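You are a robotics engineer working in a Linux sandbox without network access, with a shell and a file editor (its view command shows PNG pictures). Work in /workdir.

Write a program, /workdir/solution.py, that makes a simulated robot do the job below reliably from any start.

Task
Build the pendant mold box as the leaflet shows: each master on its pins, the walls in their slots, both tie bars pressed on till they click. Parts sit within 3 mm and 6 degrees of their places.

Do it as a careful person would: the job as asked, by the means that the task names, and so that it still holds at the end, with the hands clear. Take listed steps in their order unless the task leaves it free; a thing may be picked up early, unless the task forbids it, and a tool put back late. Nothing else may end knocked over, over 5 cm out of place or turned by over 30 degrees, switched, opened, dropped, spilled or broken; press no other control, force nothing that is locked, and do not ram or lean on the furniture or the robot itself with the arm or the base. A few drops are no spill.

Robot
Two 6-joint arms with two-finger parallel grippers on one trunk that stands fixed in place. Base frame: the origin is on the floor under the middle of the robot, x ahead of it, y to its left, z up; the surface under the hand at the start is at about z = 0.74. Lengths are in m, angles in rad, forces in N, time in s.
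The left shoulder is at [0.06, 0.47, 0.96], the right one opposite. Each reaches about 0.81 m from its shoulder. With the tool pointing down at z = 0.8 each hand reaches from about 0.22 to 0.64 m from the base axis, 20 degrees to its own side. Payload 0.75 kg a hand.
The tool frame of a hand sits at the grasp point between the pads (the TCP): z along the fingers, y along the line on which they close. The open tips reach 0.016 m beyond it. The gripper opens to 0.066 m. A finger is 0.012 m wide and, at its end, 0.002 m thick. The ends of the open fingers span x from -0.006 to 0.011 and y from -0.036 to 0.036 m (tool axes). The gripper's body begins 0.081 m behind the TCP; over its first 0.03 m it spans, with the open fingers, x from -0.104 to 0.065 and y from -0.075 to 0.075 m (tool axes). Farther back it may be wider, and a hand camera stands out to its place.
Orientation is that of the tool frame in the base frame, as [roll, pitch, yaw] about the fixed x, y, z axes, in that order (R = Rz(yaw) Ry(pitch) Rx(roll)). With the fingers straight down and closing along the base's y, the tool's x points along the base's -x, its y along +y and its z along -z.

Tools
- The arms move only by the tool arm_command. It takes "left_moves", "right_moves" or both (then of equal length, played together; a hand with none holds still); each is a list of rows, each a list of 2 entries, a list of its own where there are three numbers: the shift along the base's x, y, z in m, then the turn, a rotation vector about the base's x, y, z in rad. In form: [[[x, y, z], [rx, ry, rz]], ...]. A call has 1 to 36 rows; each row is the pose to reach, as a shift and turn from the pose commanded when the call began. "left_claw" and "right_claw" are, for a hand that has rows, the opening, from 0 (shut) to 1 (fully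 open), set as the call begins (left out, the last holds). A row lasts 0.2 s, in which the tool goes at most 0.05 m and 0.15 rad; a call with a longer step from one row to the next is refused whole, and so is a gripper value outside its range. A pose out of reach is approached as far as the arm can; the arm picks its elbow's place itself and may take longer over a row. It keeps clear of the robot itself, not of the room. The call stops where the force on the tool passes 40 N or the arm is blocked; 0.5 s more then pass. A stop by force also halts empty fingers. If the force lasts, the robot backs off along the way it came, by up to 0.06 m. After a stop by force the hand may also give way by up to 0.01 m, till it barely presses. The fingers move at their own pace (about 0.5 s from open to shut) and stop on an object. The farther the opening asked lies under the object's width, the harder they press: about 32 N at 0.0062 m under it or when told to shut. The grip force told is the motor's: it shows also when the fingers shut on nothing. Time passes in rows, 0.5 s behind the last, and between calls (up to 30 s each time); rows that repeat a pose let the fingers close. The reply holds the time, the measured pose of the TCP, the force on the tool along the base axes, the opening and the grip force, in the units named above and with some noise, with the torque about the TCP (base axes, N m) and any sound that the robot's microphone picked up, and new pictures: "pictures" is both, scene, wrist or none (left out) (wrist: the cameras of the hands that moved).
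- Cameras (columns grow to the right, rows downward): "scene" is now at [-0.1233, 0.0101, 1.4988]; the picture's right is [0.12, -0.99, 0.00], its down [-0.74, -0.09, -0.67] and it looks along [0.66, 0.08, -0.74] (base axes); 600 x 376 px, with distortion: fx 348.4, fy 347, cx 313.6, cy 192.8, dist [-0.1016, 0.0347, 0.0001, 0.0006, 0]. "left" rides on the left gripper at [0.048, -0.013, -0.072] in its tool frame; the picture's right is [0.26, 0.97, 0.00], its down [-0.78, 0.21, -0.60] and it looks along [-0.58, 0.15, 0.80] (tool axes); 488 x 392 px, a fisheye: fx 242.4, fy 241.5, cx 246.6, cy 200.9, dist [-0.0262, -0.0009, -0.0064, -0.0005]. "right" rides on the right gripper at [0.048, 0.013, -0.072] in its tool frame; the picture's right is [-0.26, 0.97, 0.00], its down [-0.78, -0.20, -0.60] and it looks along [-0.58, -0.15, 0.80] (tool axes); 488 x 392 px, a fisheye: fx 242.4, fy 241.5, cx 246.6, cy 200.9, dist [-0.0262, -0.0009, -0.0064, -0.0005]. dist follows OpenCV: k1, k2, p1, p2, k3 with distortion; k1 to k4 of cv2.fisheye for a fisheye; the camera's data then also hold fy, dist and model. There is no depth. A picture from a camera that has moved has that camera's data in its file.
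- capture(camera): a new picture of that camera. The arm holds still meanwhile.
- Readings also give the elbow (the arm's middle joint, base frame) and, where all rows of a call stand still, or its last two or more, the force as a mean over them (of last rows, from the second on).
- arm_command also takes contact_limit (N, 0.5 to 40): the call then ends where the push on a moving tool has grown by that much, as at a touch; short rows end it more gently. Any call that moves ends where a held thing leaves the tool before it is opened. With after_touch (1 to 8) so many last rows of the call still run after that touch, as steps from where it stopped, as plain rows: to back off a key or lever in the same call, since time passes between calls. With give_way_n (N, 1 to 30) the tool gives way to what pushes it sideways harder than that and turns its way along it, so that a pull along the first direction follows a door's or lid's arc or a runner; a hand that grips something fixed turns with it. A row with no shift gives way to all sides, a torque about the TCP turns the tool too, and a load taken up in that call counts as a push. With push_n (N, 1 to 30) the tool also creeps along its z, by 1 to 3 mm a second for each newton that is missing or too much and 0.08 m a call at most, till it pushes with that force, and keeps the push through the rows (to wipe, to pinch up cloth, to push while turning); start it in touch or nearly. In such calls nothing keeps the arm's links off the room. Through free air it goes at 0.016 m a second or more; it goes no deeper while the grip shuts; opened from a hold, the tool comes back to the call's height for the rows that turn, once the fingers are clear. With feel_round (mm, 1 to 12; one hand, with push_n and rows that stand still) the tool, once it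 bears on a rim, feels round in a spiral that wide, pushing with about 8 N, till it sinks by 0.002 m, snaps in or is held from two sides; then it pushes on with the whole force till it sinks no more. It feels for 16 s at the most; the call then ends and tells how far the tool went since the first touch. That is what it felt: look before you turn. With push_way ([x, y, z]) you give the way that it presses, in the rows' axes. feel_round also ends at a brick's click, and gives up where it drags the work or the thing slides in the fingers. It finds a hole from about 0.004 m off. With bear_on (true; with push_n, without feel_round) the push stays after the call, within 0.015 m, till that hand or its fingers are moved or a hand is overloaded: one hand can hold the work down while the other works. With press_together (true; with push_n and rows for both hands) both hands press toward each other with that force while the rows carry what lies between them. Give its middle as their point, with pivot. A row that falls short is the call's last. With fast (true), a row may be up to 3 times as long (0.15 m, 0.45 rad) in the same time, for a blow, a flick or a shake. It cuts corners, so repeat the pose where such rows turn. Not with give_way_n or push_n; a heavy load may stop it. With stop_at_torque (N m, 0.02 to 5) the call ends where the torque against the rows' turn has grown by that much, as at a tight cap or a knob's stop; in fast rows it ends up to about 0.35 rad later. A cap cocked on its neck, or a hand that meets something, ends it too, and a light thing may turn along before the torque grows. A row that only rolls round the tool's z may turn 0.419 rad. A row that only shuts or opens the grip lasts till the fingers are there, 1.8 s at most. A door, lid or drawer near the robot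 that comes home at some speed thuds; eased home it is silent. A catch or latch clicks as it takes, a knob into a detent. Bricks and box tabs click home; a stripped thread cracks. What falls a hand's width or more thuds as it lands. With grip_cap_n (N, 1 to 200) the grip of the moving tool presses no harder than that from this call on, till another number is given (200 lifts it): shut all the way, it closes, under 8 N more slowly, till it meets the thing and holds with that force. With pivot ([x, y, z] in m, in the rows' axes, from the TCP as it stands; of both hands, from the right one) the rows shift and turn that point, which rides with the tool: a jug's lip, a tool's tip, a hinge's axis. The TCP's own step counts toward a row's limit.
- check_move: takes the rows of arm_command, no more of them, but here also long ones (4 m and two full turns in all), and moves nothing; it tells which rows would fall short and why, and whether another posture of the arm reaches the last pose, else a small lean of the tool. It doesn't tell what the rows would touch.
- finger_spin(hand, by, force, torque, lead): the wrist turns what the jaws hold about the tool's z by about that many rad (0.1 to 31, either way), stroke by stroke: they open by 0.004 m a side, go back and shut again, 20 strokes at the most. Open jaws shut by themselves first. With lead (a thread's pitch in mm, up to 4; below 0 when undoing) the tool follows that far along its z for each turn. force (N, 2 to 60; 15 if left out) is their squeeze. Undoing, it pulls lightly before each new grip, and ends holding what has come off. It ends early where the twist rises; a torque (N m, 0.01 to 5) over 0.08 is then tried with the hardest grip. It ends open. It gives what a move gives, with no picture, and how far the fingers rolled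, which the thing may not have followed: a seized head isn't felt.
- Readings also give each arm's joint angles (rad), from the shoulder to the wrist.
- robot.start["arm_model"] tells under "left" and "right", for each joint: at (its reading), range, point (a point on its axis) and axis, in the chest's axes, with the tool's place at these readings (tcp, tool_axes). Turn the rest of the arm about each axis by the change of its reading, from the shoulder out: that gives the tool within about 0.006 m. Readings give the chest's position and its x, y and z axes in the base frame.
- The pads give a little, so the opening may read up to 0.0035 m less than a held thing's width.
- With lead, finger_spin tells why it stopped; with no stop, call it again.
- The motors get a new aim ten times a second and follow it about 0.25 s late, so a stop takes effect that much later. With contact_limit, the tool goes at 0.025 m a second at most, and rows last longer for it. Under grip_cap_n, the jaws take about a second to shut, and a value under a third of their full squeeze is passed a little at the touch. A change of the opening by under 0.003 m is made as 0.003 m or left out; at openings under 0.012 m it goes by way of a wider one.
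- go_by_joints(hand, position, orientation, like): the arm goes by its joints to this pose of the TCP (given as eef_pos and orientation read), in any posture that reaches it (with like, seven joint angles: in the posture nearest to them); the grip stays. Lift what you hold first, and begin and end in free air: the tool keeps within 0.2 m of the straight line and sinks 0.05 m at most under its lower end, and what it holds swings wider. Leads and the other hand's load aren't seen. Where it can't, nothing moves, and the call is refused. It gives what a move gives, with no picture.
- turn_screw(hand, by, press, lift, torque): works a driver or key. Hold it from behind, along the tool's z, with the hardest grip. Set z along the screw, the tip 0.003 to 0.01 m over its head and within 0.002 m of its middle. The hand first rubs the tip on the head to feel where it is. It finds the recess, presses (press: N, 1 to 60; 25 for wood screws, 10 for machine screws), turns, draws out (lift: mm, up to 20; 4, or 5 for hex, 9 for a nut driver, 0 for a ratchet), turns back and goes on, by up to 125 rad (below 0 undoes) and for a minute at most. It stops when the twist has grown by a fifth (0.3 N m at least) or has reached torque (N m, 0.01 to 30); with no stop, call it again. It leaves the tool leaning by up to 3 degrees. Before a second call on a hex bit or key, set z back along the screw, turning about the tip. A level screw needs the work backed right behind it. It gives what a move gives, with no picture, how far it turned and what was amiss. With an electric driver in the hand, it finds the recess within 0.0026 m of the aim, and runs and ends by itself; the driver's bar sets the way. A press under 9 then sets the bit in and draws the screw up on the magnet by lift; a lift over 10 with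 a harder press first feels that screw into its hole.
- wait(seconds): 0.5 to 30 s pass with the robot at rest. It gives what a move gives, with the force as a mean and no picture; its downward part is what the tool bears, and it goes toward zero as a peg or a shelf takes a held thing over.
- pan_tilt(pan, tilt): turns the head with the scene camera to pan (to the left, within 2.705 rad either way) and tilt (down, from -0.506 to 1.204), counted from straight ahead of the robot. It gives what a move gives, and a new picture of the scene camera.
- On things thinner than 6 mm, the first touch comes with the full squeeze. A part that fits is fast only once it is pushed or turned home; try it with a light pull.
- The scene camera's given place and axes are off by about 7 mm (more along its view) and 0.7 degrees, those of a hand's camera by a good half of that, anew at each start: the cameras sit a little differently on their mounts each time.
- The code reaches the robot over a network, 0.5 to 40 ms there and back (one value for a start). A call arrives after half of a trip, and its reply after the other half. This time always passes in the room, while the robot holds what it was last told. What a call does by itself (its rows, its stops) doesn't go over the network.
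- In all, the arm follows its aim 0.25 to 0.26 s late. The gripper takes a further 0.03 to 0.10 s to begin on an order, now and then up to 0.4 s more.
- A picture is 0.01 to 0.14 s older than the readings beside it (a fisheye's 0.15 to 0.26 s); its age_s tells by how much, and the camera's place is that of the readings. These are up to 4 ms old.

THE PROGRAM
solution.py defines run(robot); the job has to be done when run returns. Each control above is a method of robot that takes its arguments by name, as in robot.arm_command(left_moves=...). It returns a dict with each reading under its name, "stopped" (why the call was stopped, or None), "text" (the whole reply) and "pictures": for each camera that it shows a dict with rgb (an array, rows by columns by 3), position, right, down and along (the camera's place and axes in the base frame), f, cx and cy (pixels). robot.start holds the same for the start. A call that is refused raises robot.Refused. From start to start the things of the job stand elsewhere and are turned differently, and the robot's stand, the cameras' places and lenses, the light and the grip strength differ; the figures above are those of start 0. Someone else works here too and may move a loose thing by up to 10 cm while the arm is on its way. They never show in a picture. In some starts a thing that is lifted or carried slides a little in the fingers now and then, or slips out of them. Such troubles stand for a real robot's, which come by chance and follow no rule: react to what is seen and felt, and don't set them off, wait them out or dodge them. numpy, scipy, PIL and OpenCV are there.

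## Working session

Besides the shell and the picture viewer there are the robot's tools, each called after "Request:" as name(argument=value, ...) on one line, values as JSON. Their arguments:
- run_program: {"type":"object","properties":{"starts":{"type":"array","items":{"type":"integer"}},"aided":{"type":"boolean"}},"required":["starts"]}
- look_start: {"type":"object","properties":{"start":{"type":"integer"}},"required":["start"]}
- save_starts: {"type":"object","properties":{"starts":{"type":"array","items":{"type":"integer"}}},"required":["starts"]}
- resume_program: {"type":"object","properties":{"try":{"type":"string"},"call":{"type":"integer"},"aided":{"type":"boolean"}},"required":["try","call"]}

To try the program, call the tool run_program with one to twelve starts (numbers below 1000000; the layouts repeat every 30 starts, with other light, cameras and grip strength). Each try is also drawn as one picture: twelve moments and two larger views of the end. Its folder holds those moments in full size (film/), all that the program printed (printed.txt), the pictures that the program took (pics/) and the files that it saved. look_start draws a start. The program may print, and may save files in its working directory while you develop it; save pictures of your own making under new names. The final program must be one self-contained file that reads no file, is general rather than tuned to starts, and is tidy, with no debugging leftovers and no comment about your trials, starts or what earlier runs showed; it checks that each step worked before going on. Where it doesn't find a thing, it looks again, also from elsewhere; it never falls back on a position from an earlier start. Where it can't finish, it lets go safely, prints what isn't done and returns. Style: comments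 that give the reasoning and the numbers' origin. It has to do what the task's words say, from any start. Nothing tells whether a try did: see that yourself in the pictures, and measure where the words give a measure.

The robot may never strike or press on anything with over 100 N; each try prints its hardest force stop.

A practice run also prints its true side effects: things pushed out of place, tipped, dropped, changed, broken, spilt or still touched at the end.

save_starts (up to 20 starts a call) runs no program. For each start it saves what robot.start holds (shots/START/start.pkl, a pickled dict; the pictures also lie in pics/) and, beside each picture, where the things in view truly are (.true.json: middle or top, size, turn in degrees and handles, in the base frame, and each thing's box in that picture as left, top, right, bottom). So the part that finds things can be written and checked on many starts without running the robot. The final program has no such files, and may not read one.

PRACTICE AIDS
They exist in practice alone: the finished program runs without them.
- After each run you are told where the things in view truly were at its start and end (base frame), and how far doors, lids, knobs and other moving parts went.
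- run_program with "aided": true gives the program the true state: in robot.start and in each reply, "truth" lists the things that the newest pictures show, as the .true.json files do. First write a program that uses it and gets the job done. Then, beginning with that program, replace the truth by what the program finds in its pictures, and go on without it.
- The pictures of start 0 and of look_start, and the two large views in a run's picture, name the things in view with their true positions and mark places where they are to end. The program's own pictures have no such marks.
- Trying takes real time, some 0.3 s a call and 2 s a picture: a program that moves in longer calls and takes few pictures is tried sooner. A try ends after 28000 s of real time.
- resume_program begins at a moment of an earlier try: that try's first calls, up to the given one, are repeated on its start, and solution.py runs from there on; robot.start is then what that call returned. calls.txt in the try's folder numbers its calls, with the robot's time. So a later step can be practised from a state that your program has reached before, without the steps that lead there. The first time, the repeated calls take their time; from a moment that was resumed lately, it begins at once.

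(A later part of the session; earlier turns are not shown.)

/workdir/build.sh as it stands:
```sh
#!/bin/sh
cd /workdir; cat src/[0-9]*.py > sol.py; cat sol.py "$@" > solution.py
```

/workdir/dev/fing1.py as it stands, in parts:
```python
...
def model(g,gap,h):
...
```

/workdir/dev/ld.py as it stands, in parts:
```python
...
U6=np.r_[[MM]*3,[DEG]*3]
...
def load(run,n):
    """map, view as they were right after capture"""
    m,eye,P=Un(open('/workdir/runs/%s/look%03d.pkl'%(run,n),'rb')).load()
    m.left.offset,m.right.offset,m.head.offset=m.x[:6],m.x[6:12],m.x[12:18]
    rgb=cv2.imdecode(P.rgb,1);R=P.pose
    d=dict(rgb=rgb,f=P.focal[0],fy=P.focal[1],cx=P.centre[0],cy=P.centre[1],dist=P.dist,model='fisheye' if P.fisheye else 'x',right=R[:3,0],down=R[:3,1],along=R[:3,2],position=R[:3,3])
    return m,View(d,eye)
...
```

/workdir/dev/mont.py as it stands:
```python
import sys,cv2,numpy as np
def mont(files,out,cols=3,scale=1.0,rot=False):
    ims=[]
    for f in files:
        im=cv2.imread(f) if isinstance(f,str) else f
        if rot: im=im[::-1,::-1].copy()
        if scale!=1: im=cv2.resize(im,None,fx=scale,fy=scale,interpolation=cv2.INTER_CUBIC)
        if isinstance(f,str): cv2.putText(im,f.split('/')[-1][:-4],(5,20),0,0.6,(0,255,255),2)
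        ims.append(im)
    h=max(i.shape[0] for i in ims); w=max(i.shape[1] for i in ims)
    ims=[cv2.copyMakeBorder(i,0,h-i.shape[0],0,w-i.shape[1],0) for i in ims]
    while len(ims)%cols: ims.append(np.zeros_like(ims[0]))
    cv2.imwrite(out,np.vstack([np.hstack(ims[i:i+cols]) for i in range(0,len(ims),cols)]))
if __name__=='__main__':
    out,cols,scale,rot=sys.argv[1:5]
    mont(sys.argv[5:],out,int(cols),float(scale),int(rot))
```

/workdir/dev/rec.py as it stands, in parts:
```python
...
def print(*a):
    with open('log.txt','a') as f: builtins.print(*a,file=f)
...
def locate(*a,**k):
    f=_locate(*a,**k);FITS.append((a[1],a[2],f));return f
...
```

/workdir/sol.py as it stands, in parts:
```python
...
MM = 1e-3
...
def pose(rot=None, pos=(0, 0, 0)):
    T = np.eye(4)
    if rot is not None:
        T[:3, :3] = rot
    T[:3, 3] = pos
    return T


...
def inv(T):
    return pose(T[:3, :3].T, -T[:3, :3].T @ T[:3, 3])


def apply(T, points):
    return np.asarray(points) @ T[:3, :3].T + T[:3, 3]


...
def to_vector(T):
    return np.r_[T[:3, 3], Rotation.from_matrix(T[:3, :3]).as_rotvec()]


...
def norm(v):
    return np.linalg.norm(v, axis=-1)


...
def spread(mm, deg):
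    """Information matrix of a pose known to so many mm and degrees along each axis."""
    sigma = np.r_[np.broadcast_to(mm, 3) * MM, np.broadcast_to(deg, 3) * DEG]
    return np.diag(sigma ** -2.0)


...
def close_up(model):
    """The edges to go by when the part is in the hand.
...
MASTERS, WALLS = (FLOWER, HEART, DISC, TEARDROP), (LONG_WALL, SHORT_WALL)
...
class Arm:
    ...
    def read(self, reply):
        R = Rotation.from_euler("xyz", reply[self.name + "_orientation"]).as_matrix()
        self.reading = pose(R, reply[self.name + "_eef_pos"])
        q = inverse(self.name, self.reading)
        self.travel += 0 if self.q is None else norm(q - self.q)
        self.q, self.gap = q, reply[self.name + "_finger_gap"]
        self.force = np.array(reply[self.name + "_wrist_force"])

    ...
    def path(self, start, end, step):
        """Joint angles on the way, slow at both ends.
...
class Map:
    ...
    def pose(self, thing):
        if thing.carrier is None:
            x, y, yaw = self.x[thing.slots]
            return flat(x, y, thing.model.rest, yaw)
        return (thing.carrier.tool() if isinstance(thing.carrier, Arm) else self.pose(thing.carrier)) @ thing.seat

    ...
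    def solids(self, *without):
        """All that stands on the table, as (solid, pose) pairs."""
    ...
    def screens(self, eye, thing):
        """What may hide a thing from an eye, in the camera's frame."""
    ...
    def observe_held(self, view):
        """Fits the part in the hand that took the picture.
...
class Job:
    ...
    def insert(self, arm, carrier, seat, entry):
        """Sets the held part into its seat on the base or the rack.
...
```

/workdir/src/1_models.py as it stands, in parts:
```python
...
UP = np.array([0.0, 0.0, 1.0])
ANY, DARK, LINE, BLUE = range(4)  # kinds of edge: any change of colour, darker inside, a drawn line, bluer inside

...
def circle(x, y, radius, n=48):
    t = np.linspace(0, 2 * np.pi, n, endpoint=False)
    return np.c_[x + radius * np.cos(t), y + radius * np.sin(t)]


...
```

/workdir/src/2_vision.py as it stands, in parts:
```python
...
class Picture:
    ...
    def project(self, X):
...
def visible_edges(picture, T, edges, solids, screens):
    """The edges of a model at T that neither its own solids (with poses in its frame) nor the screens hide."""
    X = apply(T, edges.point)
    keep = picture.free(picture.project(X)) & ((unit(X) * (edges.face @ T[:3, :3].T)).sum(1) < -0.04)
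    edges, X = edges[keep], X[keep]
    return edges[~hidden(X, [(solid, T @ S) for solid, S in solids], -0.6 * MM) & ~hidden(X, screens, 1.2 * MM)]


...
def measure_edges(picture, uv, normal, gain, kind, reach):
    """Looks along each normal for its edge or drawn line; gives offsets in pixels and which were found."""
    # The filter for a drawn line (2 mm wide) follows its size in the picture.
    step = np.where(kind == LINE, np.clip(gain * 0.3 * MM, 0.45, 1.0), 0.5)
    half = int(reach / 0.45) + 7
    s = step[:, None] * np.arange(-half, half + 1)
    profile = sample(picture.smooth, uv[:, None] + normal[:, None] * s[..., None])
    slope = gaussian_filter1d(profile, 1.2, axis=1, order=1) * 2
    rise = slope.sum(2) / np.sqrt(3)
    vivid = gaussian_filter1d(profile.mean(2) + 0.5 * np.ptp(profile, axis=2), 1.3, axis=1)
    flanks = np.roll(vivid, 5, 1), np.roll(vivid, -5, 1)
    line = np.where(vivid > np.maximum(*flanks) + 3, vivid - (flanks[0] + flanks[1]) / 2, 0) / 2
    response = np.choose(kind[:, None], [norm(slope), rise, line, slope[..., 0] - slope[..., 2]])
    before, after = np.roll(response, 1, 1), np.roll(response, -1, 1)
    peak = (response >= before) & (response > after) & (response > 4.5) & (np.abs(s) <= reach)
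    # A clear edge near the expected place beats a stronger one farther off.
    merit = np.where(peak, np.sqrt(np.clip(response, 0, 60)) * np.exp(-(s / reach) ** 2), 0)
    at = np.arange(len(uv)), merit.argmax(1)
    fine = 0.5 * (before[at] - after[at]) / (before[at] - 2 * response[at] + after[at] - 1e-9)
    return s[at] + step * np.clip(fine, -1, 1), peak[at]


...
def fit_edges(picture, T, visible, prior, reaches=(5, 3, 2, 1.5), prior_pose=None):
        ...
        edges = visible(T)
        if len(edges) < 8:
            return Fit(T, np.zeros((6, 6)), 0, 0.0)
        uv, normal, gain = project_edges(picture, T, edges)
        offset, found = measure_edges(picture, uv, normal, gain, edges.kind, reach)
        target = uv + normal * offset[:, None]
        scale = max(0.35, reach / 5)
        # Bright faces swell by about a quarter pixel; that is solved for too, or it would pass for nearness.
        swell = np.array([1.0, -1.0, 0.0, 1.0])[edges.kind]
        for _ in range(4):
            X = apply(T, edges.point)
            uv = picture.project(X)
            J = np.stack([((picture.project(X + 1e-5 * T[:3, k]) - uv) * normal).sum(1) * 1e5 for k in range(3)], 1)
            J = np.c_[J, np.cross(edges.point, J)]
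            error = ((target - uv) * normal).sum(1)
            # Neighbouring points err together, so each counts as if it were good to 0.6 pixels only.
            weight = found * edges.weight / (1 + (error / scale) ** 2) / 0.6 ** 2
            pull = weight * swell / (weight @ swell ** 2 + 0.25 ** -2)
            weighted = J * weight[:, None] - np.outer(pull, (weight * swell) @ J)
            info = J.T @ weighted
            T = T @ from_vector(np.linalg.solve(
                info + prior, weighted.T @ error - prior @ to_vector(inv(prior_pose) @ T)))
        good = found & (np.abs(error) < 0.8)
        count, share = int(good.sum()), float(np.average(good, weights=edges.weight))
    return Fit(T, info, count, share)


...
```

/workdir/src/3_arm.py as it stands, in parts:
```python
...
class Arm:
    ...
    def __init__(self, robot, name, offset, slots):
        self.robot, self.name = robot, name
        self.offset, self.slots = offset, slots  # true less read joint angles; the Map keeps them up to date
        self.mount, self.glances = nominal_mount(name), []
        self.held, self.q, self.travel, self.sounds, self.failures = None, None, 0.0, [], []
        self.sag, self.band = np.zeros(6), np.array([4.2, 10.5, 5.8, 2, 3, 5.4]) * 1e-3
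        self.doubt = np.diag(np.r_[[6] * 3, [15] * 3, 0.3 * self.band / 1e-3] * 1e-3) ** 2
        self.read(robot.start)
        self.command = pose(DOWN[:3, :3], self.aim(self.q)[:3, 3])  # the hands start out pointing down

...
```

```bash
cd /workdir; cat dev/t25.py; cat dev/t24.py; cat dev/ld.py; cat dev/st.py; ls runs | tail -20; du -sh runs; df -h . | tail -1
```

```text
# replay in-hand tracking
import sys,re,glob;sys.path.insert(0,'/workdir/dev')
from ld import *
from t22 import seat_of
import collections
FITS=[];_l=sol.locate
def loc(*a,**k): f=_l(*a,**k);FITS.append(f);return f
sol.locate=loc
def pick_doubt(model): return spread(2,[2,5,1]) if model in MASTERS else spread([1.5,1.2,1],[1,1.5,.2])
S=collections.defaultdict(list)
for f in sorted(glob.glob('/workdir/runs/%s*/log.txt'%sys.argv[1])):
    run=f.split('/')[-2];seat=None
    for l in open(f):
        if l.startswith('PICK'):
            if seat is not None and kind in sys.argv[2]: print(run[4:],kind,line)
            seat=None;line='';kind=l.split()[2]
        g=re.match(r'  L(\d+)\[.*held',l)
        if g and kind in sys.argv[2]:
            m,v=load(run,int(g.group(1)));arm=v.eye;part=arm.held
            if part.model in WALLS and seat is not None and m.pose(part)[2,3]<.765 and abs(m.pose(part)[2,3]-.756)<.01 and line.count('.')>4: part.seat=seat;continue
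            if seat is None: seat,doubt=part.seat,pick_doubt(part.model)
            part.seat,arm.leeway=seat,doubt;FITS.clear();m.observe_held(v)
            d=to_vector(inv(seat)@part.seat)/U6;big=np.abs(d[[0,2,4]]).max()>.7
            if big or not line: line+=' L%s(%s)%s'%(g.group(1),'/'.join('%.2f'%x.share for x in FITS),d[[0,2,4]].round(1))
            else: line+='.' if max(x.share for x in FITS)>.75 else '?'
            seat,doubt=part.seat,arm.leeway
        g=re.match(r'  borne\[(\d+)\] \[(.*?)\]',l)
        if g and kind in sys.argv[2]:
            old=np.array([float(x) for x in g.group(2).split()])
            if old[2]<(12 if kind!='tie' else 11):
                m.observe(v,m.base);new=to_vector(inv(m.pose(m.base)@seat_of(m,part))@m.pose(part))/U6;line+=' B%s'%new[[0,1,2,4]].round(1);S[kind].append(new)
    if seat is not None and kind in sys.argv[2]: print(run[4:],kind,line)
for k,v in S.items(): print(k,len(v),np.mean(v,0).round(1),np.std(v,0).round(1))
import sys;sys.path.insert(0,'/workdir/dev')
from ld import *
ims=[]
for a in sys.argv[1:]:
    run,n=a.split(':');m,v=load(run,int(n));arm=v.eye;part=arm.held;m.observe_held(v)
    P=v.picture;sc=3;im=cv2.resize(P.rgb[...,::-1],None,fx=sc,fy=sc,interpolation=cv2.INTER_CUBIC)
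    e,s=m.shape(part);T=inv(arm.mount)@part.seat;e=visible_edges(P,T,e,s,m.screens(arm,part))
    uv,nm,g=project_edges(P,T,e);off,found=measure_edges(P,uv,nm,g,e.kind,1.5)
    for u,ok in zip(uv,found&(abs(off)<.8)): cv2.circle(im,tuple(int(x) for x in np.round((u*sc+(sc-1)/2)*8)),8,(0,255,0) if ok else (0,0,255),-1,cv2.LINE_AA,3)
    a,b=P.project(apply(T,[[-.04,0,part.model.height],[.04,0,part.model.height]]));c=(a+b)/2*sc;ang=np.degrees(np.arctan((b-a)[0]/(b-a)[1]))
    M=cv2.getRotationMatrix2D((float(c[0]),float(c[1])),-ang,1);M[:,2]+=(170-c[0],0)
    ims.append(cv2.warpAffine(im,M,(340,1120)))
cv2.imwrite('/workdir/v/a.png',np.hstack(ims))
import sys,pickle,time;sys.path.insert(0,'/workdir');sys.path.insert(0,'/workdir/dev')
import sol
from sol import *
from mont import mont
np.set_printoptions(linewidth=200,suppress=True)
U6=np.r_[[MM]*3,[DEG]*3]
MODELS={m.name:m for m in vars(sol).values() if isinstance(m,Model)}
class Un(pickle.Unpickler):
    def persistent_load(s,k): return None if k=='robot' else MODELS[k]
def load(run,n):
    """map, view as they were right after capture"""
    m,eye,P=Un(open('/workdir/runs/%s/look%03d.pkl'%(run,n),'rb')).load()
    m.left.offset,m.right.offset,m.head.offset=m.x[:6],m.x[6:12],m.x[12:18]
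    rgb=cv2.imdecode(P.rgb,1);R=P.pose
    d=dict(rgb=rgb,f=P.focal[0],fy=P.focal[1],cx=P.centre[0],cy=P.centre[1],dist=P.dist,model='fisheye' if P.fisheye else 'x',right=R[:3,0],down=R[:3,1],along=R[:3,2],position=R[:3,3])
    return m,View(d,eye)
def overlay(m,view,sc=2):
    P=view.picture;im=cv2.resize(P.rgb[...,::-1],None,fx=sc,fy=sc,interpolation=cv2.INTER_CUBIC)
    for t in [t for t in m.loose() if t.known]+([view.eye.held] if view.eye.held else []):
        e,s=m.shape(t)
        if not len(e): continue
        T=inv(view.eye.camera())@m.pose(t);e=visible_edges(P,T,e,s,m.screens(view.eye,t))
        for u in P.project(apply(T,e.point)): cv2.circle(im,tuple(int(v) for v in np.round((u*sc+(sc-1)/2)*8)),5,(0,255,0) if t in view.seen else (0,0,255),-1,cv2.LINE_AA,3)
    return im
import sys,re,glob,numpy as np,collections
np.set_printoptions(linewidth=200,suppress=True)
S=collections.defaultdict(list)
for f in sorted(glob.glob('/workdir/runs/%s*/log.txt'%sys.argv[1])):
    for l in open(f):
        if l.startswith('INSERT'): kind=l.split()[2]
        m=re.match(r'  borne\[(\d+)\] \[(.*?)\]',l)
        if m: S[kind].append([float(v) for v in m.group(2).split()]+[int(re.search(r'start(\d+)',f).group(1))])
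for k,v in S.items():
    v=np.array(v);e={'long':44,'short':44,'tie':11}.get(k,7);ok=v[:,2]<e/2+.5
    print('%-8s in %2d mean'%(k,ok.sum()),v[ok,:6].mean(0).round(1),'sd',v[ok,:6].std(0).round(1),'| rim',v[~ok,2].round(0))
    if len(sys.argv)>2: print('     ',' '.join('%d:%.1f'%(r[6],r[2]) for r in v[ok]))
012_start40
012_start47
012_start49
013_start16
014_start16
015_start16
015_start21
016_start16
017_start0
017_start12
017_start16
017_start24
017_start26
017_start9
018_start1
018_start16
018_start2
018_start3
018_start4
018_start5
1.3G	runs
/dev/vda        252G  2.9G   79G   4% /
```

```bash
cd /workdir; ./build.sh dev/rec.py; time python dev/t25.py 018 long,short 2>&1 | cut -c1-330
```

```text
start1 long  L49(0.43/0.45/0.56)[  0.5   6.8 -13.8]????? B[  1.4   1.5   5.6 -14.8]
start1 long  L59(0.97)[ 0.4  0.2 -0. ].... B[0.2 0.2 0.1 0.2]
start1 short  L68(0.49/0.47/0.50)[0. 0. 0.]???? B[-0.5  0.5 -0.7  1.1]
start1 short  L77(0.84/0.70/0.88)[-1.6 -0.3 -0.1].... B[ 1.2 -0.4  2.3 -1. ]
start2 long  L64(0.97)[0.7 0.1 0. ].... B[-0.7 -0.1 -2.   0.2]
start2 long  L73(0.98)[0.6 0.  0. ].. L76(0.19/0.84/0.86)[ 1.1 -0.9 -2.3].. B[-0.2  0.2  0.2  0.3]... L83(0.07/0.83/0.84)[-2.7  2.5  5.9]..... B[-0.8  0.7  0.9  0.3]
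start2 short  L94(1.00)[-1.7 -0.1  0. ].... B[ 0.4  0.5 -1.4  0.1]
start2 short  L103(0.97)[ 1.  -0.1  0. ] L104(0.26/0.76/0.87)[-1.1  0.2  2.7] L105(0.28/0.80/0.84)[ 1.4 -0.1 -2.9] L106(0.36/0.80/0.85)[-0.6  0.1  1.9] L107(0.27/0.40/0.80)[ 2.   0.3 -0.3] B[ 1.7  0.2 -0.4  0.7]
start3 long  L53(0.70/0.69/0.71)[-0.4  0.  -0. ].?... B[-0.8  0.7 -3.1  0.5]
start3 long  L63(0.98)[-0.4 -0.2 -0. ].... B[0.1 0.9 0.2 0.4]
start3 short  L72(0.78/0.65/0.89)[ 0.8 -0.4 -0. ]?.?. B[ 0.4  1.3 -0.2 -0.6]
start3 short  L81(0.96)[-0.3 -0.2  0. ].... B[ 0.  -0.6 -1.5 -0.4]
start4 long  L63(0.35/0.36/0.35)[0. 0. 0.]...... B[-0.7 -0.1 -2.5  0.4]
start4 long  L74(0.90)[ 0.6 -0.2  0. ] L75(0.20/0.85/0.90)[-2.  -1.7  4.3].... B[ 0.9  0.2 -0.8 -0.7]
start4 short  L84(0.50/0.48/0.52)[0. 0. 0.]..... B[-1.4 -0.7 -1.3  1.2]
start4 short  L94(0.99)[-0.5  0.1 -0. ] L95(0.26/0.74/0.88)[ 0.2 -0.3  1.7] L96(0.27/0.71/0.92)[ 0.1 -0.5 -2.1] L97(0.41/0.48/0.83)[ 2.4 -0.4  0.1]? L99(0.24/0.48/0.95)[-2.5 -0.1  0.3]. L101(0.35/0.67/0.82)[ 1.3 -0.1  0.7] L102(0.24/0.61/0.89)[-1.4  0.2 -0.6] L103(0.35/0.67/0.88)[ 2.7 -0.5 -0.5] L104(0.21/0.67/0.88)[-5.   0.4  5
start5 long  L60(0.73/0.68/0.73)[ 0.8 -0.7 -0. ].... B[-1.3 -0.6 -1.4  0.8]
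start5 long  L69(0.85/0.89/0.89)[-0.1  1.4 -0.1]..... L75(0.31/0.95)[ 1.8  1.7 -3.9].. L78(0.39/0.91)[ 2.   2.  -4.7].. L81(0.16/0.89)[ 2.3  2.3 -5.4]... L85(0.60/0.86/0.86)[ 0.9  0.9 -2.1] B[ 1.1  0.3  3.3 -2.5] L87(0.53/0.86/0.87)[-0.9 -0.6  1.7].. L90(0.32/0.62/0.61)[ 2.4  2.3 -5.6] L91(0.57/0.62/0.82)[-1.3  2.2 -2.1] L92(0.1
start5 long  L98(0.89)[-1.2  1.2 -0.1].... L103(0.63/0.93)[ 0.9  0.8 -1.8].. L106(0.38/0.94)[ 1.1  0.9 -2.4]. L108(0.09/0.89)[ 2.7  2.2 -5.6].. L111(0.63/0.90)[ 0.4  0.4 -1. ] B[ 0.8 -0.5  3.2 -2.3]
start5 short  L116(0.65/0.59/0.65)[ 1.1 -1.6 -0. ].. L119(0.59/0.71/0.84)[-1.2  0.9  1.3] L120(0.61/0.88/0.87)[ 1.3 -1.  -1.3] B[-1.2  0.4 -1.2  0.6]
start5 short  L125(0.89)[0.3 0.1 0. ]... L129(0.29/0.82/0.79)[ 0.6 -0.  -1.1]... B[ 0.1  0.6 -0.5  0.1]
long 13 [-0.3  0.2  1.2  0.1 -1.9 -0.1] [1.3 0.6 4.  0.3 4.3 0.9]
short 10 [ 0.1  0.1 -0.9 -0.1  0.1 -0.2] [0.9 0.6 1.5 0.5 0.7 0.2]
real	2m3.139s
user	1m57.029s
sys	0m6.510s
```

```bash
cd /workdir; python dev/t24.py 018_start1:49 018_start4:63 018_start2:105 018_start4:97 018_start5:91
```

```text
Traceback (most recent call last):
  File "/workdir/dev/t24.py", line 5, in <module>
    run,n=a.split(':');m,v=load(run,int(n));arm=v.eye;part=arm.held;m.observe_held(v)
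                                                                    ~~~~~~~~~~~~~~^^^
  File "/workdir/sol.py", line 1014, in observe_held
    for leeway in (arm.leeway, spread(0.3, [0.3, 0.3, 6]), spread([3, 3, 0.5], [2, 2, 6])):
                   ^^^^^^^^^^
AttributeError: 'Arm' object has no attribute 'leeway'
```

```bash
cd /workdir; python - <<'E'
import re
s=open('dev/ld.py').read()
s=s.replace("    rgb=cv2.imdecode","    for a in (m.left,m.right):\n        if not hasattr(a,'leeway'): a.leeway=spread(1,1)\n    rgb=cv2.imdecode")
open('dev/ld.py','w').write(s)
E
python dev/t24.py 018_start1:49 018_start4:63 018_start2:105 018_start4:97 018_start5:91
```

```text
(no output)
```

View /workdir/v/a.png

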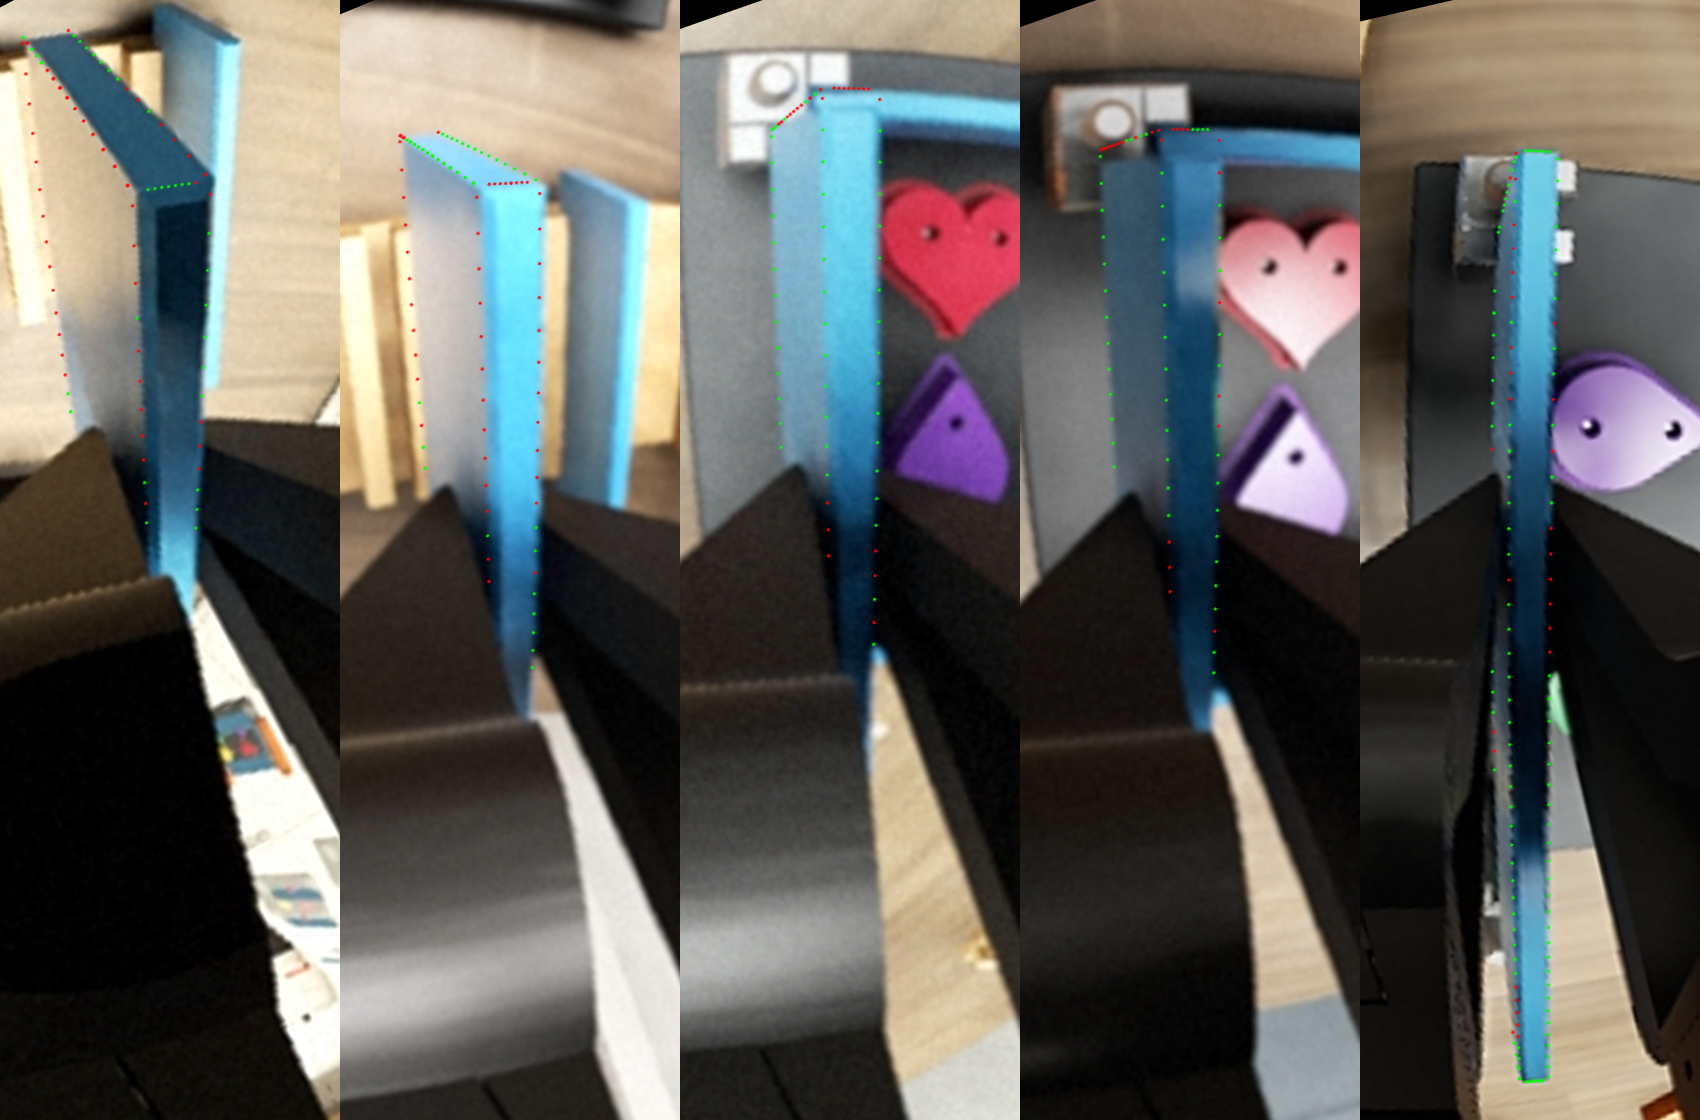

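```bash
cd /workdir; python - <<'E'
s=open('src/2_vision.py').read()
s=s.replace("""    response = np.choose(kind[:, None], [norm(slope), rise, line, slope[..., 0] - slope[..., 2]])
""","""    inner = np.roll(profile, 4, 1)
    blue = inner[..., 2] > 1.3 * inner[..., 0] + 5
    response = np.choose(kind[:, None], [norm(slope), rise, line, norm(slope) * blue])
""")
s=s.replace("""        good = found & (np.abs(error) < 0.8)
""","""        good = found & (np.abs(error) < np.maximum(0.8, 0.35 * MM * gain))  # bevels blur an edge by so much
""")
s=s.replace("swell = np.array([1.0, -1.0, 0.0, 1.0])","swell = np.array([1.0, -1.0, 0.0, 1.0])")
open('src/2_vision.py','w').write(s)
s=open('src/1_models.py').read()
s=s.replace("darker inside, a drawn line, bluer inside","darker inside, a drawn line, blue inside")
open('src/1_models.py','w').write(s)
E
./build.sh dev/rec.py; (python dev/t25.py 018 long 2>&1 | cut -c1-330 > /tmp/a.txt & python dev/t25.py 018 short 2>&1 | cut -c1-330 > /tmp/b.txt; wait); cat /tmp/a.txt /tmp/b.txt
```

```text
start1 long  L49(0.85/0.80/0.85)[-0.1 -0.1 -0. ]..... B[ 0.7  0.8 -1.1 -1. ]
start1 long  L59(0.81/0.81/0.82)[ 0.5  0.2 -0. ]???? B[0.4 0.3 0.1 0.2]
start2 long  L64(0.82/0.82/0.82)[0.8 0.  0. ].... B[-0.7  0.2 -2.1  0.2]
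start2 long  L73(0.82/0.82/0.82)[ 0.6 -0.   0. ].. L76(0.49/0.92)[ 0.9 -0.8 -2.1].. B[-0.4  0.6  0.2  0.5]... L83(0.18/0.89)[-2.4  2.2  5.3]..... B[-0.5  0.9  0.7  0. ]
start3 long  L53(0.71/0.70/0.70)[-0.5 -0.1 -0. ]..... B[-0.9  0.6 -3.2  0.5]
start3 long  L63(0.82/0.81/0.82)[-0.4 -0.1 -0. ].... B[0.1 1.  0.3 0.4]
start4 long  L63(0.77/0.82/0.77)[-0.3  0.3 -0. ]...... B[-0.5 -0.1 -2.2  0.3]
start4 long  L74(0.88)[ 0.6 -0.2 -0. ] L75(0.28/0.91)[-2.3 -1.8  4.7].... B[ 0.7  0.3 -0.9 -0.4]
start5 long  L60(0.82/0.82/0.83)[ 0.7 -0.8 -0. ]???? B[-1.4 -0.4 -1.4  0.9]
start5 long  L69(0.76/0.76/0.79)[-0.1  1.4 -0.1]..... L75(0.48/0.92)[ 1.7  1.6 -3.9].. L78(0.50/0.95)[ 2.3  2.  -4.6].. L81(0.23/0.92)[ 2.2  2.3 -5.5]... L85(0.68/0.89)[ 1.   0.9 -2.2] B[ 0.1 -0.5  3.8 -2.1] L87(0.64/0.92)[-0.9 -0.7  1.8].. L90(0.55/0.75/0.79)[ 2.6  2.5 -6.1] L91(0.74/0.65/0.90)[-0.9  2.4 -2.4] L92(0.28/0.29/0.9
start5 long  L98(0.92)[-1.4  1.4 -0.1].... L103(0.65/0.90)[ 1.1  0.7 -1.7].. L106(0.63/0.96)[ 1.   0.9 -2.2]. L108(0.25/0.88/0.91)[ 2.8  2.2 -5.6].. L111(0.66/0.92)[ 0.6  0.4 -0.9] B[ 0.7 -0.4  3.3 -2. ]
long 13 [-0.7  0.2  0.3  0.1 -0.2 -0.3] [2.  0.5 2.5 0.6 0.9 0.4]
start1 short  L68(0.87/0.86/0.86)[-0.1  0.3 -0. ].... B[-0.4  0.6 -0.5  1.1]
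start1 short  L77(0.71/0.70/0.76)[-1.7 -0.6 -0. ]. L79(0.75/0.81/0.88)[-0.7 -0.8  0.8]. L81(0.80/0.91/0.94)[ 0.8 -0.6 -1.3] B[ 1.2 -0.4  0.6 -1.4]
start2 short  L94(0.83/0.74/0.82)[-1.7 -0.1 -0. ].... B[ 0.5  0.8 -1.5  0.2]
start2 short  L103(0.83/0.79/0.83)[ 1.  -0.2  0. ].. L106(0.56/0.86/0.91)[-0.6  0.1  1.8] L107(0.35/0.80/0.86)[-1.9  0.4  5.1] B[-2.3  0.  -0.2  6.1]
start3 short  L72(0.86/0.81/0.87)[ 0.8 -0.3 -0. ].... B[-0.2  0.9 -0.  -0.1]
start3 short  L81(0.81/0.81/0.80)[-0.3 -0.1  0. ].... B[ 0.  -0.3 -1.4 -0.3]
start4 short  L84(0.89)[0.1 0.1 0. ]..... B[-1.2 -0.5 -1.   1.2]
start4 short  L94(0.86/0.81/0.87)[-0.5  0.1  0. ].. L97(0.65/0.70/0.80)[ 2.5 -0.2 -0.4] L98(0.68/0.67/0.94)[-2.3 -0.2  0.1].. L101(0.71/0.72/0.87)[-0.3  0.1  3. ] L102(0.31/0.57/0.91)[ 0.1 -0.  -2.7] L103(0.68/0.72/0.87)[ 1.2 -0.7 -2.5] L104(0.32/0.92)[-3.6  0.9  7.8]... B[ 0.2 -0.9 -3.1 -0.5]
start5 short  L116(0.83/0.76/0.82)[ 0.9 -1.6 -0. ].... B[-1.4  0.5 -1.3  0.6]
start5 short  L125(0.80/0.80/0.80)[0.2 0.1 0. ]... L129(0.68/0.95)[ 0.6 -0.  -1.1]... B[ 0.   0.6 -0.8  0.1]
short 10 [-0.4  0.1 -0.9 -0.   0.7 -0.2] [1.  0.6 0.9 0.4 2.  0.1]
```

```bash
cd /workdir; cat > dev/t26.py <<'E'
# chain replay with zoom: t26.py run first last show,show,...
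import sys;sys.path.insert(0,'/workdir/dev')
from ld import *
run,a,b=sys.argv[1],int(sys.argv[2]),int(sys.argv[3]);show=[int(x) for x in sys.argv[4].split(',')]
FITS=[];_l=sol.locate
def loc(*a,**k): f=_l(*a,**k);FITS.append(f);return f
sol.locate=loc
seat=None;ims=[]
for n in range(a,b+1):
    m,v=load(run,n);arm=v.eye;part=arm.held
    if part is None: continue
    if seat is None: seat,doubt=part.seat,spread(2,[2,5,1]) if part.model in MASTERS else spread([1.5,1.2,1],[1,1.5,.2])
    part.seat,arm.leeway=seat,doubt;FITS.clear();m.observe_held(v)
    print(n,[round(f.share,2) for f in FITS],(to_vector(inv(seat)@part.seat)/U6).round(1),'z %.1f'%(1000*(m.pose(part)[2,3]-.756)))
    if n in show:
        P=v.picture;sc=5;im=cv2.resize(P.rgb[...,::-1],None,fx=sc,fy=sc,interpolation=cv2.INTER_CUBIC)
        for S,col in ((seat,(0,255,255)),(part.seat,(0,0,255))):
            T=inv(arm.mount)@S;e=visible_edges(P,T,close_up(part.model),[(part.model.solids[0],np.eye(4))],m.screens(arm,part))
            for u in P.project(apply(T,e.point)): cv2.circle(im,tuple(int(x) for x in np.round((u*sc+(sc-1)/2)*8)),9,col,-1,cv2.LINE_AA,3)
        L=part.model.outline[:,0].max();ends=P.project(apply(T,[[-L,0,part.model.height],[L,0,part.model.height]]));c=ends[ends[:,1].argmin()]*sc
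        M=np.array([[1,0,200-c[0]],[0,1,150-c[1]]],float);ims.append(cv2.warpAffine(im,M,(340,420)))
    seat,doubt=part.seat,arm.leeway
cv2.imwrite('/workdir/v/a.png',np.vstack([np.hstack((ims+[ims[0]*0]*5)[k:k+5]) for k in range(0,len(ims),5)]))
E
python dev/t26.py 018_start4 94 106 94,95,96,97,98,101,102,103,104,105; grep -n "L9[4-9]\|L10[0-9]\|borne" runs/018_start4/log.txt | sed -n '/L94/,/L108/p' | cut -c1-120
```

```text
94 [0.86, 0.81, 0.87] [-0.5 -0.   0.1 -0.1  0.  -0.3] z 76.3
95 [0.89] [ 0.1  0.  -0.  -0.   0.   0. ] z 73.3
96 [0.95] [ 0. -0. -0. -0. -0. -0.] z 57.8
97 [0.65, 0.7, 0.8] [ 2.5 -0.1 -0.2 -0.2 -0.4 -0. ] z 49.1
98 [0.68, 0.67, 0.94] [-2.3 -0.1 -0.2 -0.1  0.1 -0. ] z 49.9
99 [0.93] [ 0.1  0.  -0.  -0.   0.   0. ] z 39.7
100 [0.87, 0.89, 0.9] [ 0.  0. -0. -0.  0.  0.] z 52.1
101 [0.71, 0.72, 0.87] [-0.3  0.   0.1  0.   3.  -0.7] z 49.6
102 [0.31, 0.57, 0.91] [ 0.1 -0.2 -0.  -0.1 -2.7  0.8] z 55.1
103 [0.68, 0.72, 0.87] [ 1.2 -0.1 -0.7 -0.  -2.5  0.3] z 52.7
104 [0.32, 0.92] [-3.6 -0.3  0.9  0.2  7.8 -0.2] z 43.7
105 [0.9] [ 0.1  0.   0.  -0.   0.   0. ] z 54.5
106 [0.87, 0.88, 0.91] [-0.   0.1 -0.  -0.   0.   0. ] z 50.6
184:  L94[325] l 0.1s seen:sh,ti | held short sh0.98 d[-0.3  0.2  0.5  0.  -0.3 -0.3]
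186:  L95[328] l 1.0s seen:ba,sh,ti | held short sh0.84 d[ 0.5 -0.6 -0.9 -0.4 -0.5  0.2] | base n777 sh0.80 m5 d[ 2.8 -0
187:  L96[330] l 0.7s seen:ba,sh,ti | held short sh0.86 d[-0.2 -0.  -0.1  0.   0.3 -0.1] | base n778 sh0.77 m10 d[-1.1  
188:  L97[332] l 0.6s seen:ba,sh,ti | held short sh0.82 d[ 3.7 -0.2 -0.7 -0.1 -1.9  0.4] | base n756 sh0.79 m13 d[ 1.1 -
189:  L98[335] l 0.7s seen:ba,sh,ti | held short sh0.83 d[ 0.8 -0.1 -0.8  0.1 -1.4  0.4] | base n775 sh0.77 m7 d[-0.6  0
194:  L99[339] l 1.0s seen:ba,sh,ti | held short sh0.75/0.87 d[-4.5  0.1  0.7 -0.   3.4 -0.3] | base n733 sh0.74 m5 d[-0
195:  borne[339] [ 4.6 -5.6 38.5 -4.2 -1.3 -0.1] lag4.3 F[1. 0. 6.] gap4.0
196:  L100[341] l 0.3s seen:ba,sh,ti | held short sh0.93 d[-0.3 -0.1 -0.7  0.   0.6 -0. ] | base n781 sh0.75 m5 d[-0.   
197:  L101[344] l 1.0s seen:ba,sh,ti | held short sh0.76/0.84 d[14.6 -0.2 -2.3  0.1 -8.9  1.1] | base n717 sh0.78 m4 d[-
198:  L102[347] l 1.1s seen:ba,sh,ti | held short sh0.69/0.90 d[-14.5   0.2   2.3   0.3   8.9  -1.3] | base n811 sh0.76 
199:  L103[349] l 1.0s seen:ba,sh,ti | held short sh0.71/0.84 d[15.1 -0.1 -1.7  0.  -9.1  1.4] | base n742 sh0.78 m4 d[ 
204:  L104[353] l 1.1s seen:ba,sh,ti | held short sh0.56/0.87 d[-17.2   0.7   4.4   0.3  14.7  -2. ] | base n747 sh0.75 
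205:  borne[353] [  3.8 -18.9  39.1 -15.1  -2.1  -1.8] lag6.6 F[-2.  2.  7.] gap4.0
206:  L105[355] l 0.6s seen:ba,sh,ti | held short sh0.89 d[-0.1  0.   0.8 -0.1  0.2  0.3] | base n777 sh0.76 m5 d[-0.5  
207:  L106[360] l 0.9s seen:ba,sh,ti | held short sh0.82 d[-0.4  0.2  1.5 -0.4  0.2 -0. ] | base n791 sh0.84 m4 d[-0.6 -
211:  L107[363] l 0.5s seen:ba,sh,ti | held short sh0.82 d[ 0.   0.1  0.7 -0.  -0.3  0.1] | base n777 sh0.83 m5 d[-0.4  
219:  L108[371] l 0.8s seen:ba,sh,ti | held short sh0.81 d[ 0.   0.2  0.6 -0.2 -0.3 -0.3] | base n598 sh0.79 m3 d[ 0.3 -
```

View /workdir/v/a.png

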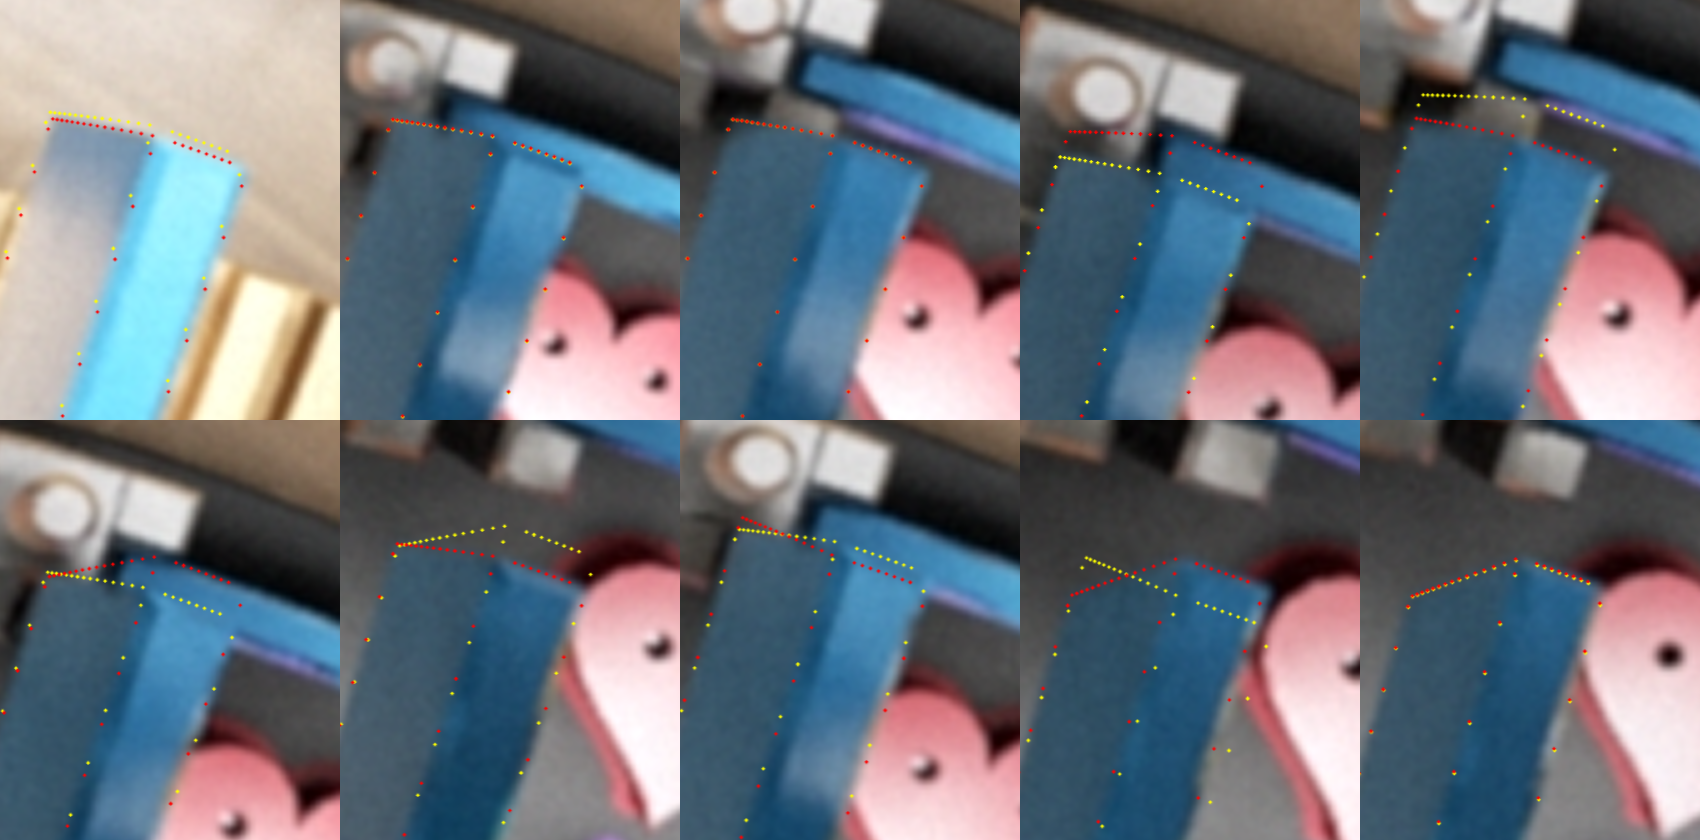

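```bash
cd /workdir; python - <<'E'
s=open('src/4_map.py').read()
s=s.replace("""        for leeway in (arm.leeway, spread(0.3, [0.3, 0.3, 6]), spread([3, 3, 0.5], [2, 2, 6])):
            fit = locate(view.picture, T, np.linalg.inv(leeway), edges, solids, screens)
            if best is None or fit.share > best.share + 0.12:
                best = fit
            if best.share > 0.88:
                break
""","""        for leeway, margin in ((arm.leeway, 0), (spread(0.3, [0.3, 0.3, 6]), 0.15), (spread([3, 3, 0.5], [2, 4, 6]), 0.23)):
            if best is None or best.share + margin < 1:
                fit = locate(view.picture, T, np.linalg.inv(leeway), edges, solids, screens)
                if best is None or fit.share > best.share + margin:
                    best = fit
""")
open('src/4_map.py','w').write(s)
s=open('src/3_arm.py').read()
s=s.replace("""        self.held, self.q, self.travel, self.sounds, self.failures = None, None, 0.0, [], []
""","""        self.held, self.leeway = None, None  # a Thing, and how well its seat in the hand is known
        self.q, self.travel, self.sounds, self.failures = None, 0.0, [], []
""")
open('src/3_arm.py','w').write(s)
E
./build.sh dev/rec.py; (python dev/t25.py 018 tie 2>&1 | cut -c1-330 > /tmp/a.txt & python dev/t25.py 018 flower,heart,disc,teardrop 2>&1 | cut -c1-330 > /tmp/b.txt; wait); cat /tmp/a.txt /tmp/b.txt
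```

```text
start1 tie  L86(0.95)[0.7 1.2 0. ].... B[-2.1 -0.3  7.6  0.3].... B[-1.8 -0.9  0.9  0.8]
start1 tie  L100(0.85/0.86)[-0.2 -1.8  0.1].
start1 tie  L105(0.93)[-1.7 -0.6 -0.3].... B[-0.2  0.5  3.7  0.5]... B[-0.   0.4  3.8  0.6]...... B[0.1 0.5 3.8 0.5]... B[0.2 0.4 4.  0.6]... B[0.3 0.6 4.3 0.5]. L126(0.67/0.94)[-0.2  0.2  1. ]? B[0.7 0.9 5.2 1.4]????? B[1.  0.1 2.9 1.9]
start2 tie  L112(0.93)[-0.1  0.5 -0.2] L113(0.55/0.95)[-0.6 -1.2  2.2]... B[ 0.9 -0.1  1.3 -0.4]
start2 tie  L122(0.86)[-0.3 -0.1 -0.4].
start2 tie  L127(0.73/0.75/0.84)[-1.1 -0.3 -0. ].... B[-0.6 -1.  -0.3  0.5]
start3 tie  L90(0.69/0.69/0.82)[0.3 0.1 0. ]...? B[ 0.7 -0.2  5.8 -0.6]... B[ 0.3  0.  -0.9 -0.3]
start3 tie  L103(0.85/0.88)[-0.1  0.5  0.1].... B[-0.5  0.1  2.6 -0. ]
start4 tie  L11(0.76/0.74/0.84)[0.6 0.9 0.2]?
start4 tie  L112(0.85/0.74)[2.  0.3 0. ].?.. B[-0.2  0.5 -1.4 -2.3]
start4 tie  L122(0.82/0.71)[-0.1 -0.5 -0.4].
start4 tie  L130(0.82/0.83)[-0.2  0.6 -0. ].... B[-1.2 -0.6  9.5 -0.3]... B[-1.  -0.5  7.4  2.3].... B[-0.7 -2.3 10.6  1.7]... B[-0.6 -0.   5.2  3.8]..... B[-0.8  0.4  5.   3.3]..? B[-0.4  0.2  5.6  3.1]??? B[-0.2 -1.3  7.1  2.4]????? B[-0.1  0.6  3.5 -0.1]??? B[-0.3  0.2  4.9  0.9]??? B[-0.3  0.3  4.1 -0.6]??? B[-0.4 -0.2  7.5 
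start5 tie  L137(0.88)[1.7 1.  0. ].... B[-0.2 -0.8  0.  -1.1]
start5 tie  L147(0.81/0.67)[-0.6  2.  -0. ].
start5 tie  L152(0.87)[1.5 0.7 0.3].... B[-0.2  0.4 -0.3  0.4]
tie 33 [-0.3 -0.1  4.3 -0.4  0.3  0. ] [0.6 0.7 3.1 1.1 1.6 0.4]
start1 flower  L11(0.67/0.55/0.67)[0.6 1.  0.7]?
start1 flower  L16(0.87)[ 0.7  0.8 -0.1].... B[-0.7 -0.8 -0.4  0.1]
start1 heart  L24(0.78/0.78)[ 0.5 -0.8 -1.6] L25(0.40/0.49/0.90)[ 0.7 -0.2  1.3].... B[ 0.7  0.2 -1.5 -0.6]
start1 disc  L33(0.82/0.74)[ 1.  -1.9 -0.4].... B[ 1.4  1.5 -1.6 -0.9]
start1 teardrop  L41(0.84/0.81)[-0.3  0.3 -0.3].... B[ 0.5  1.1 -1.2 -2.2]
start16 flower  L8(0.84/0.61)[-0.8  1.7  0.8].... B[ 0.  -0.5 -0.4  0.6]
start2 teardrop  L8(0.79/0.77)[-0.7 -0.2 -0.1].
start2 flower  L16(0.88)[0.3 0.3 0.2].
start2 flower  L21(0.69/0.57/0.68)[1.  1.2 0.2]?.??.. B[ 0.9 -0.4 -1.2 -0.2]
start2 heart  L34(0.66/0.70/0.66)[ 0.2 -0.3  0.3] L35(0.21/0.40/0.72)[ 2.5  0.1 -1.5]??. B[-0.3  0.1 -1.2  0.9]
start2 disc  L42(0.97)[-0.6 -0.1  0.2].... B[ 0.9 -2.4 -0.8 -0.3]
start2 teardrop  L50(0.84/0.83)[ 0.7 -0.1 -0.1]...? B[-1.3  0.3  5.3  0.6].?? B[-3.4  0.3  5.3  0.5]... B[-0.6 -2.1 -1.5 -0.5]
start3 heart  L8(0.66/0.72/0.68)[ 0.5 -0.8 -1. ]?
start3 flower  L20(0.69/0.76/0.71)[2.6 0.6 0.2]?... B[ 0.6  0.1 -1.1  0.5]
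start3 heart  L28(0.72/0.75/0.72)[-1.  -0.4  0.8]??? L32(0.48/0.64/0.79)[-0.1  0.2  0.9] B[-0.8  0.6 -1.3  1.6]
start3 disc  L36(0.90)[ 0.3 -0.2  0.2]..... B[-0.1 -0.8 -1.5  0. ]
start3 teardrop  L45(0.95)[-0.3  0.9 -0.7].... B[ 0.1 -0.9  1.9  0.9]
start4 flower  L19(0.61/0.56/0.62)[-2.4 -6.  -5.9]????? B[-2.   0.  -1.3  1.4]
start4 heart  L28(0.80/0.79)[ 0.3  0.1 -1. ].
start4 heart  L33(0.67/0.69/0.69)[1.8 0.4 0.1]?. L36(0.58/0.66/0.82)[-0.7  1.   0.6]. B[ 0.8 -0.7 -1.  -0.4]
start4 disc  L41(0.93)[-0.3  0.4 -0.2].
start4 disc  L46(0.87)[ 1.3  0.1 -0.1]..... B[ 1.2 -1.8 -1.3 -0.3]
start4 teardrop  L55(0.88)[ 0.   1.1 -1.3].... B[-0.1 -0.4  0.1  0.8]
start5 flower  L11(0.93)[ 0.6 -0.2  0. ]..... B[-0.8 -0.7  5.1 -1. ].... B[-3.5 -2.9  6.2 -0.4]... B[-0.  -0.3 -0.6 -1.4]
start5 heart  L27(0.92)[-0.4 -0.4  0.2].... B[ 2.1  2.4  5.7 -0.1]... B[-0.1  1.5 -1.2  0.3]
start5 disc  L38(0.91)[-0.  -0.3  0.9].... B[ 1.8  1.3 -1.9 -0.5]
start5 teardrop  L46(0.92)[-0.2  0.8  0.5].
start5 teardrop  L51(0.90)[-0.2 -0.2  0.2]..... B[ 0.8  1.8 -2.  -0.8]
flower 8 [-0.7 -0.7  0.8 -0.1 -0.1 -0.1] [1.4 0.9 2.8 0.4 0.8 0.2]
heart 6 [ 0.4  0.7 -0.1  0.4  0.3 -0. ] [0.9 1.  2.6 0.5 0.8 0.3]
disc 5 [ 1.1 -0.4 -1.4 -0.2 -0.4 -0.1] [0.6 1.6 0.3 0.4 0.3 0.4]
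teardrop 7 [-0.6  0.   1.1  0.2 -0.1 -0.4] [1.3 1.2 2.9 0.5 1.  0.4]
```

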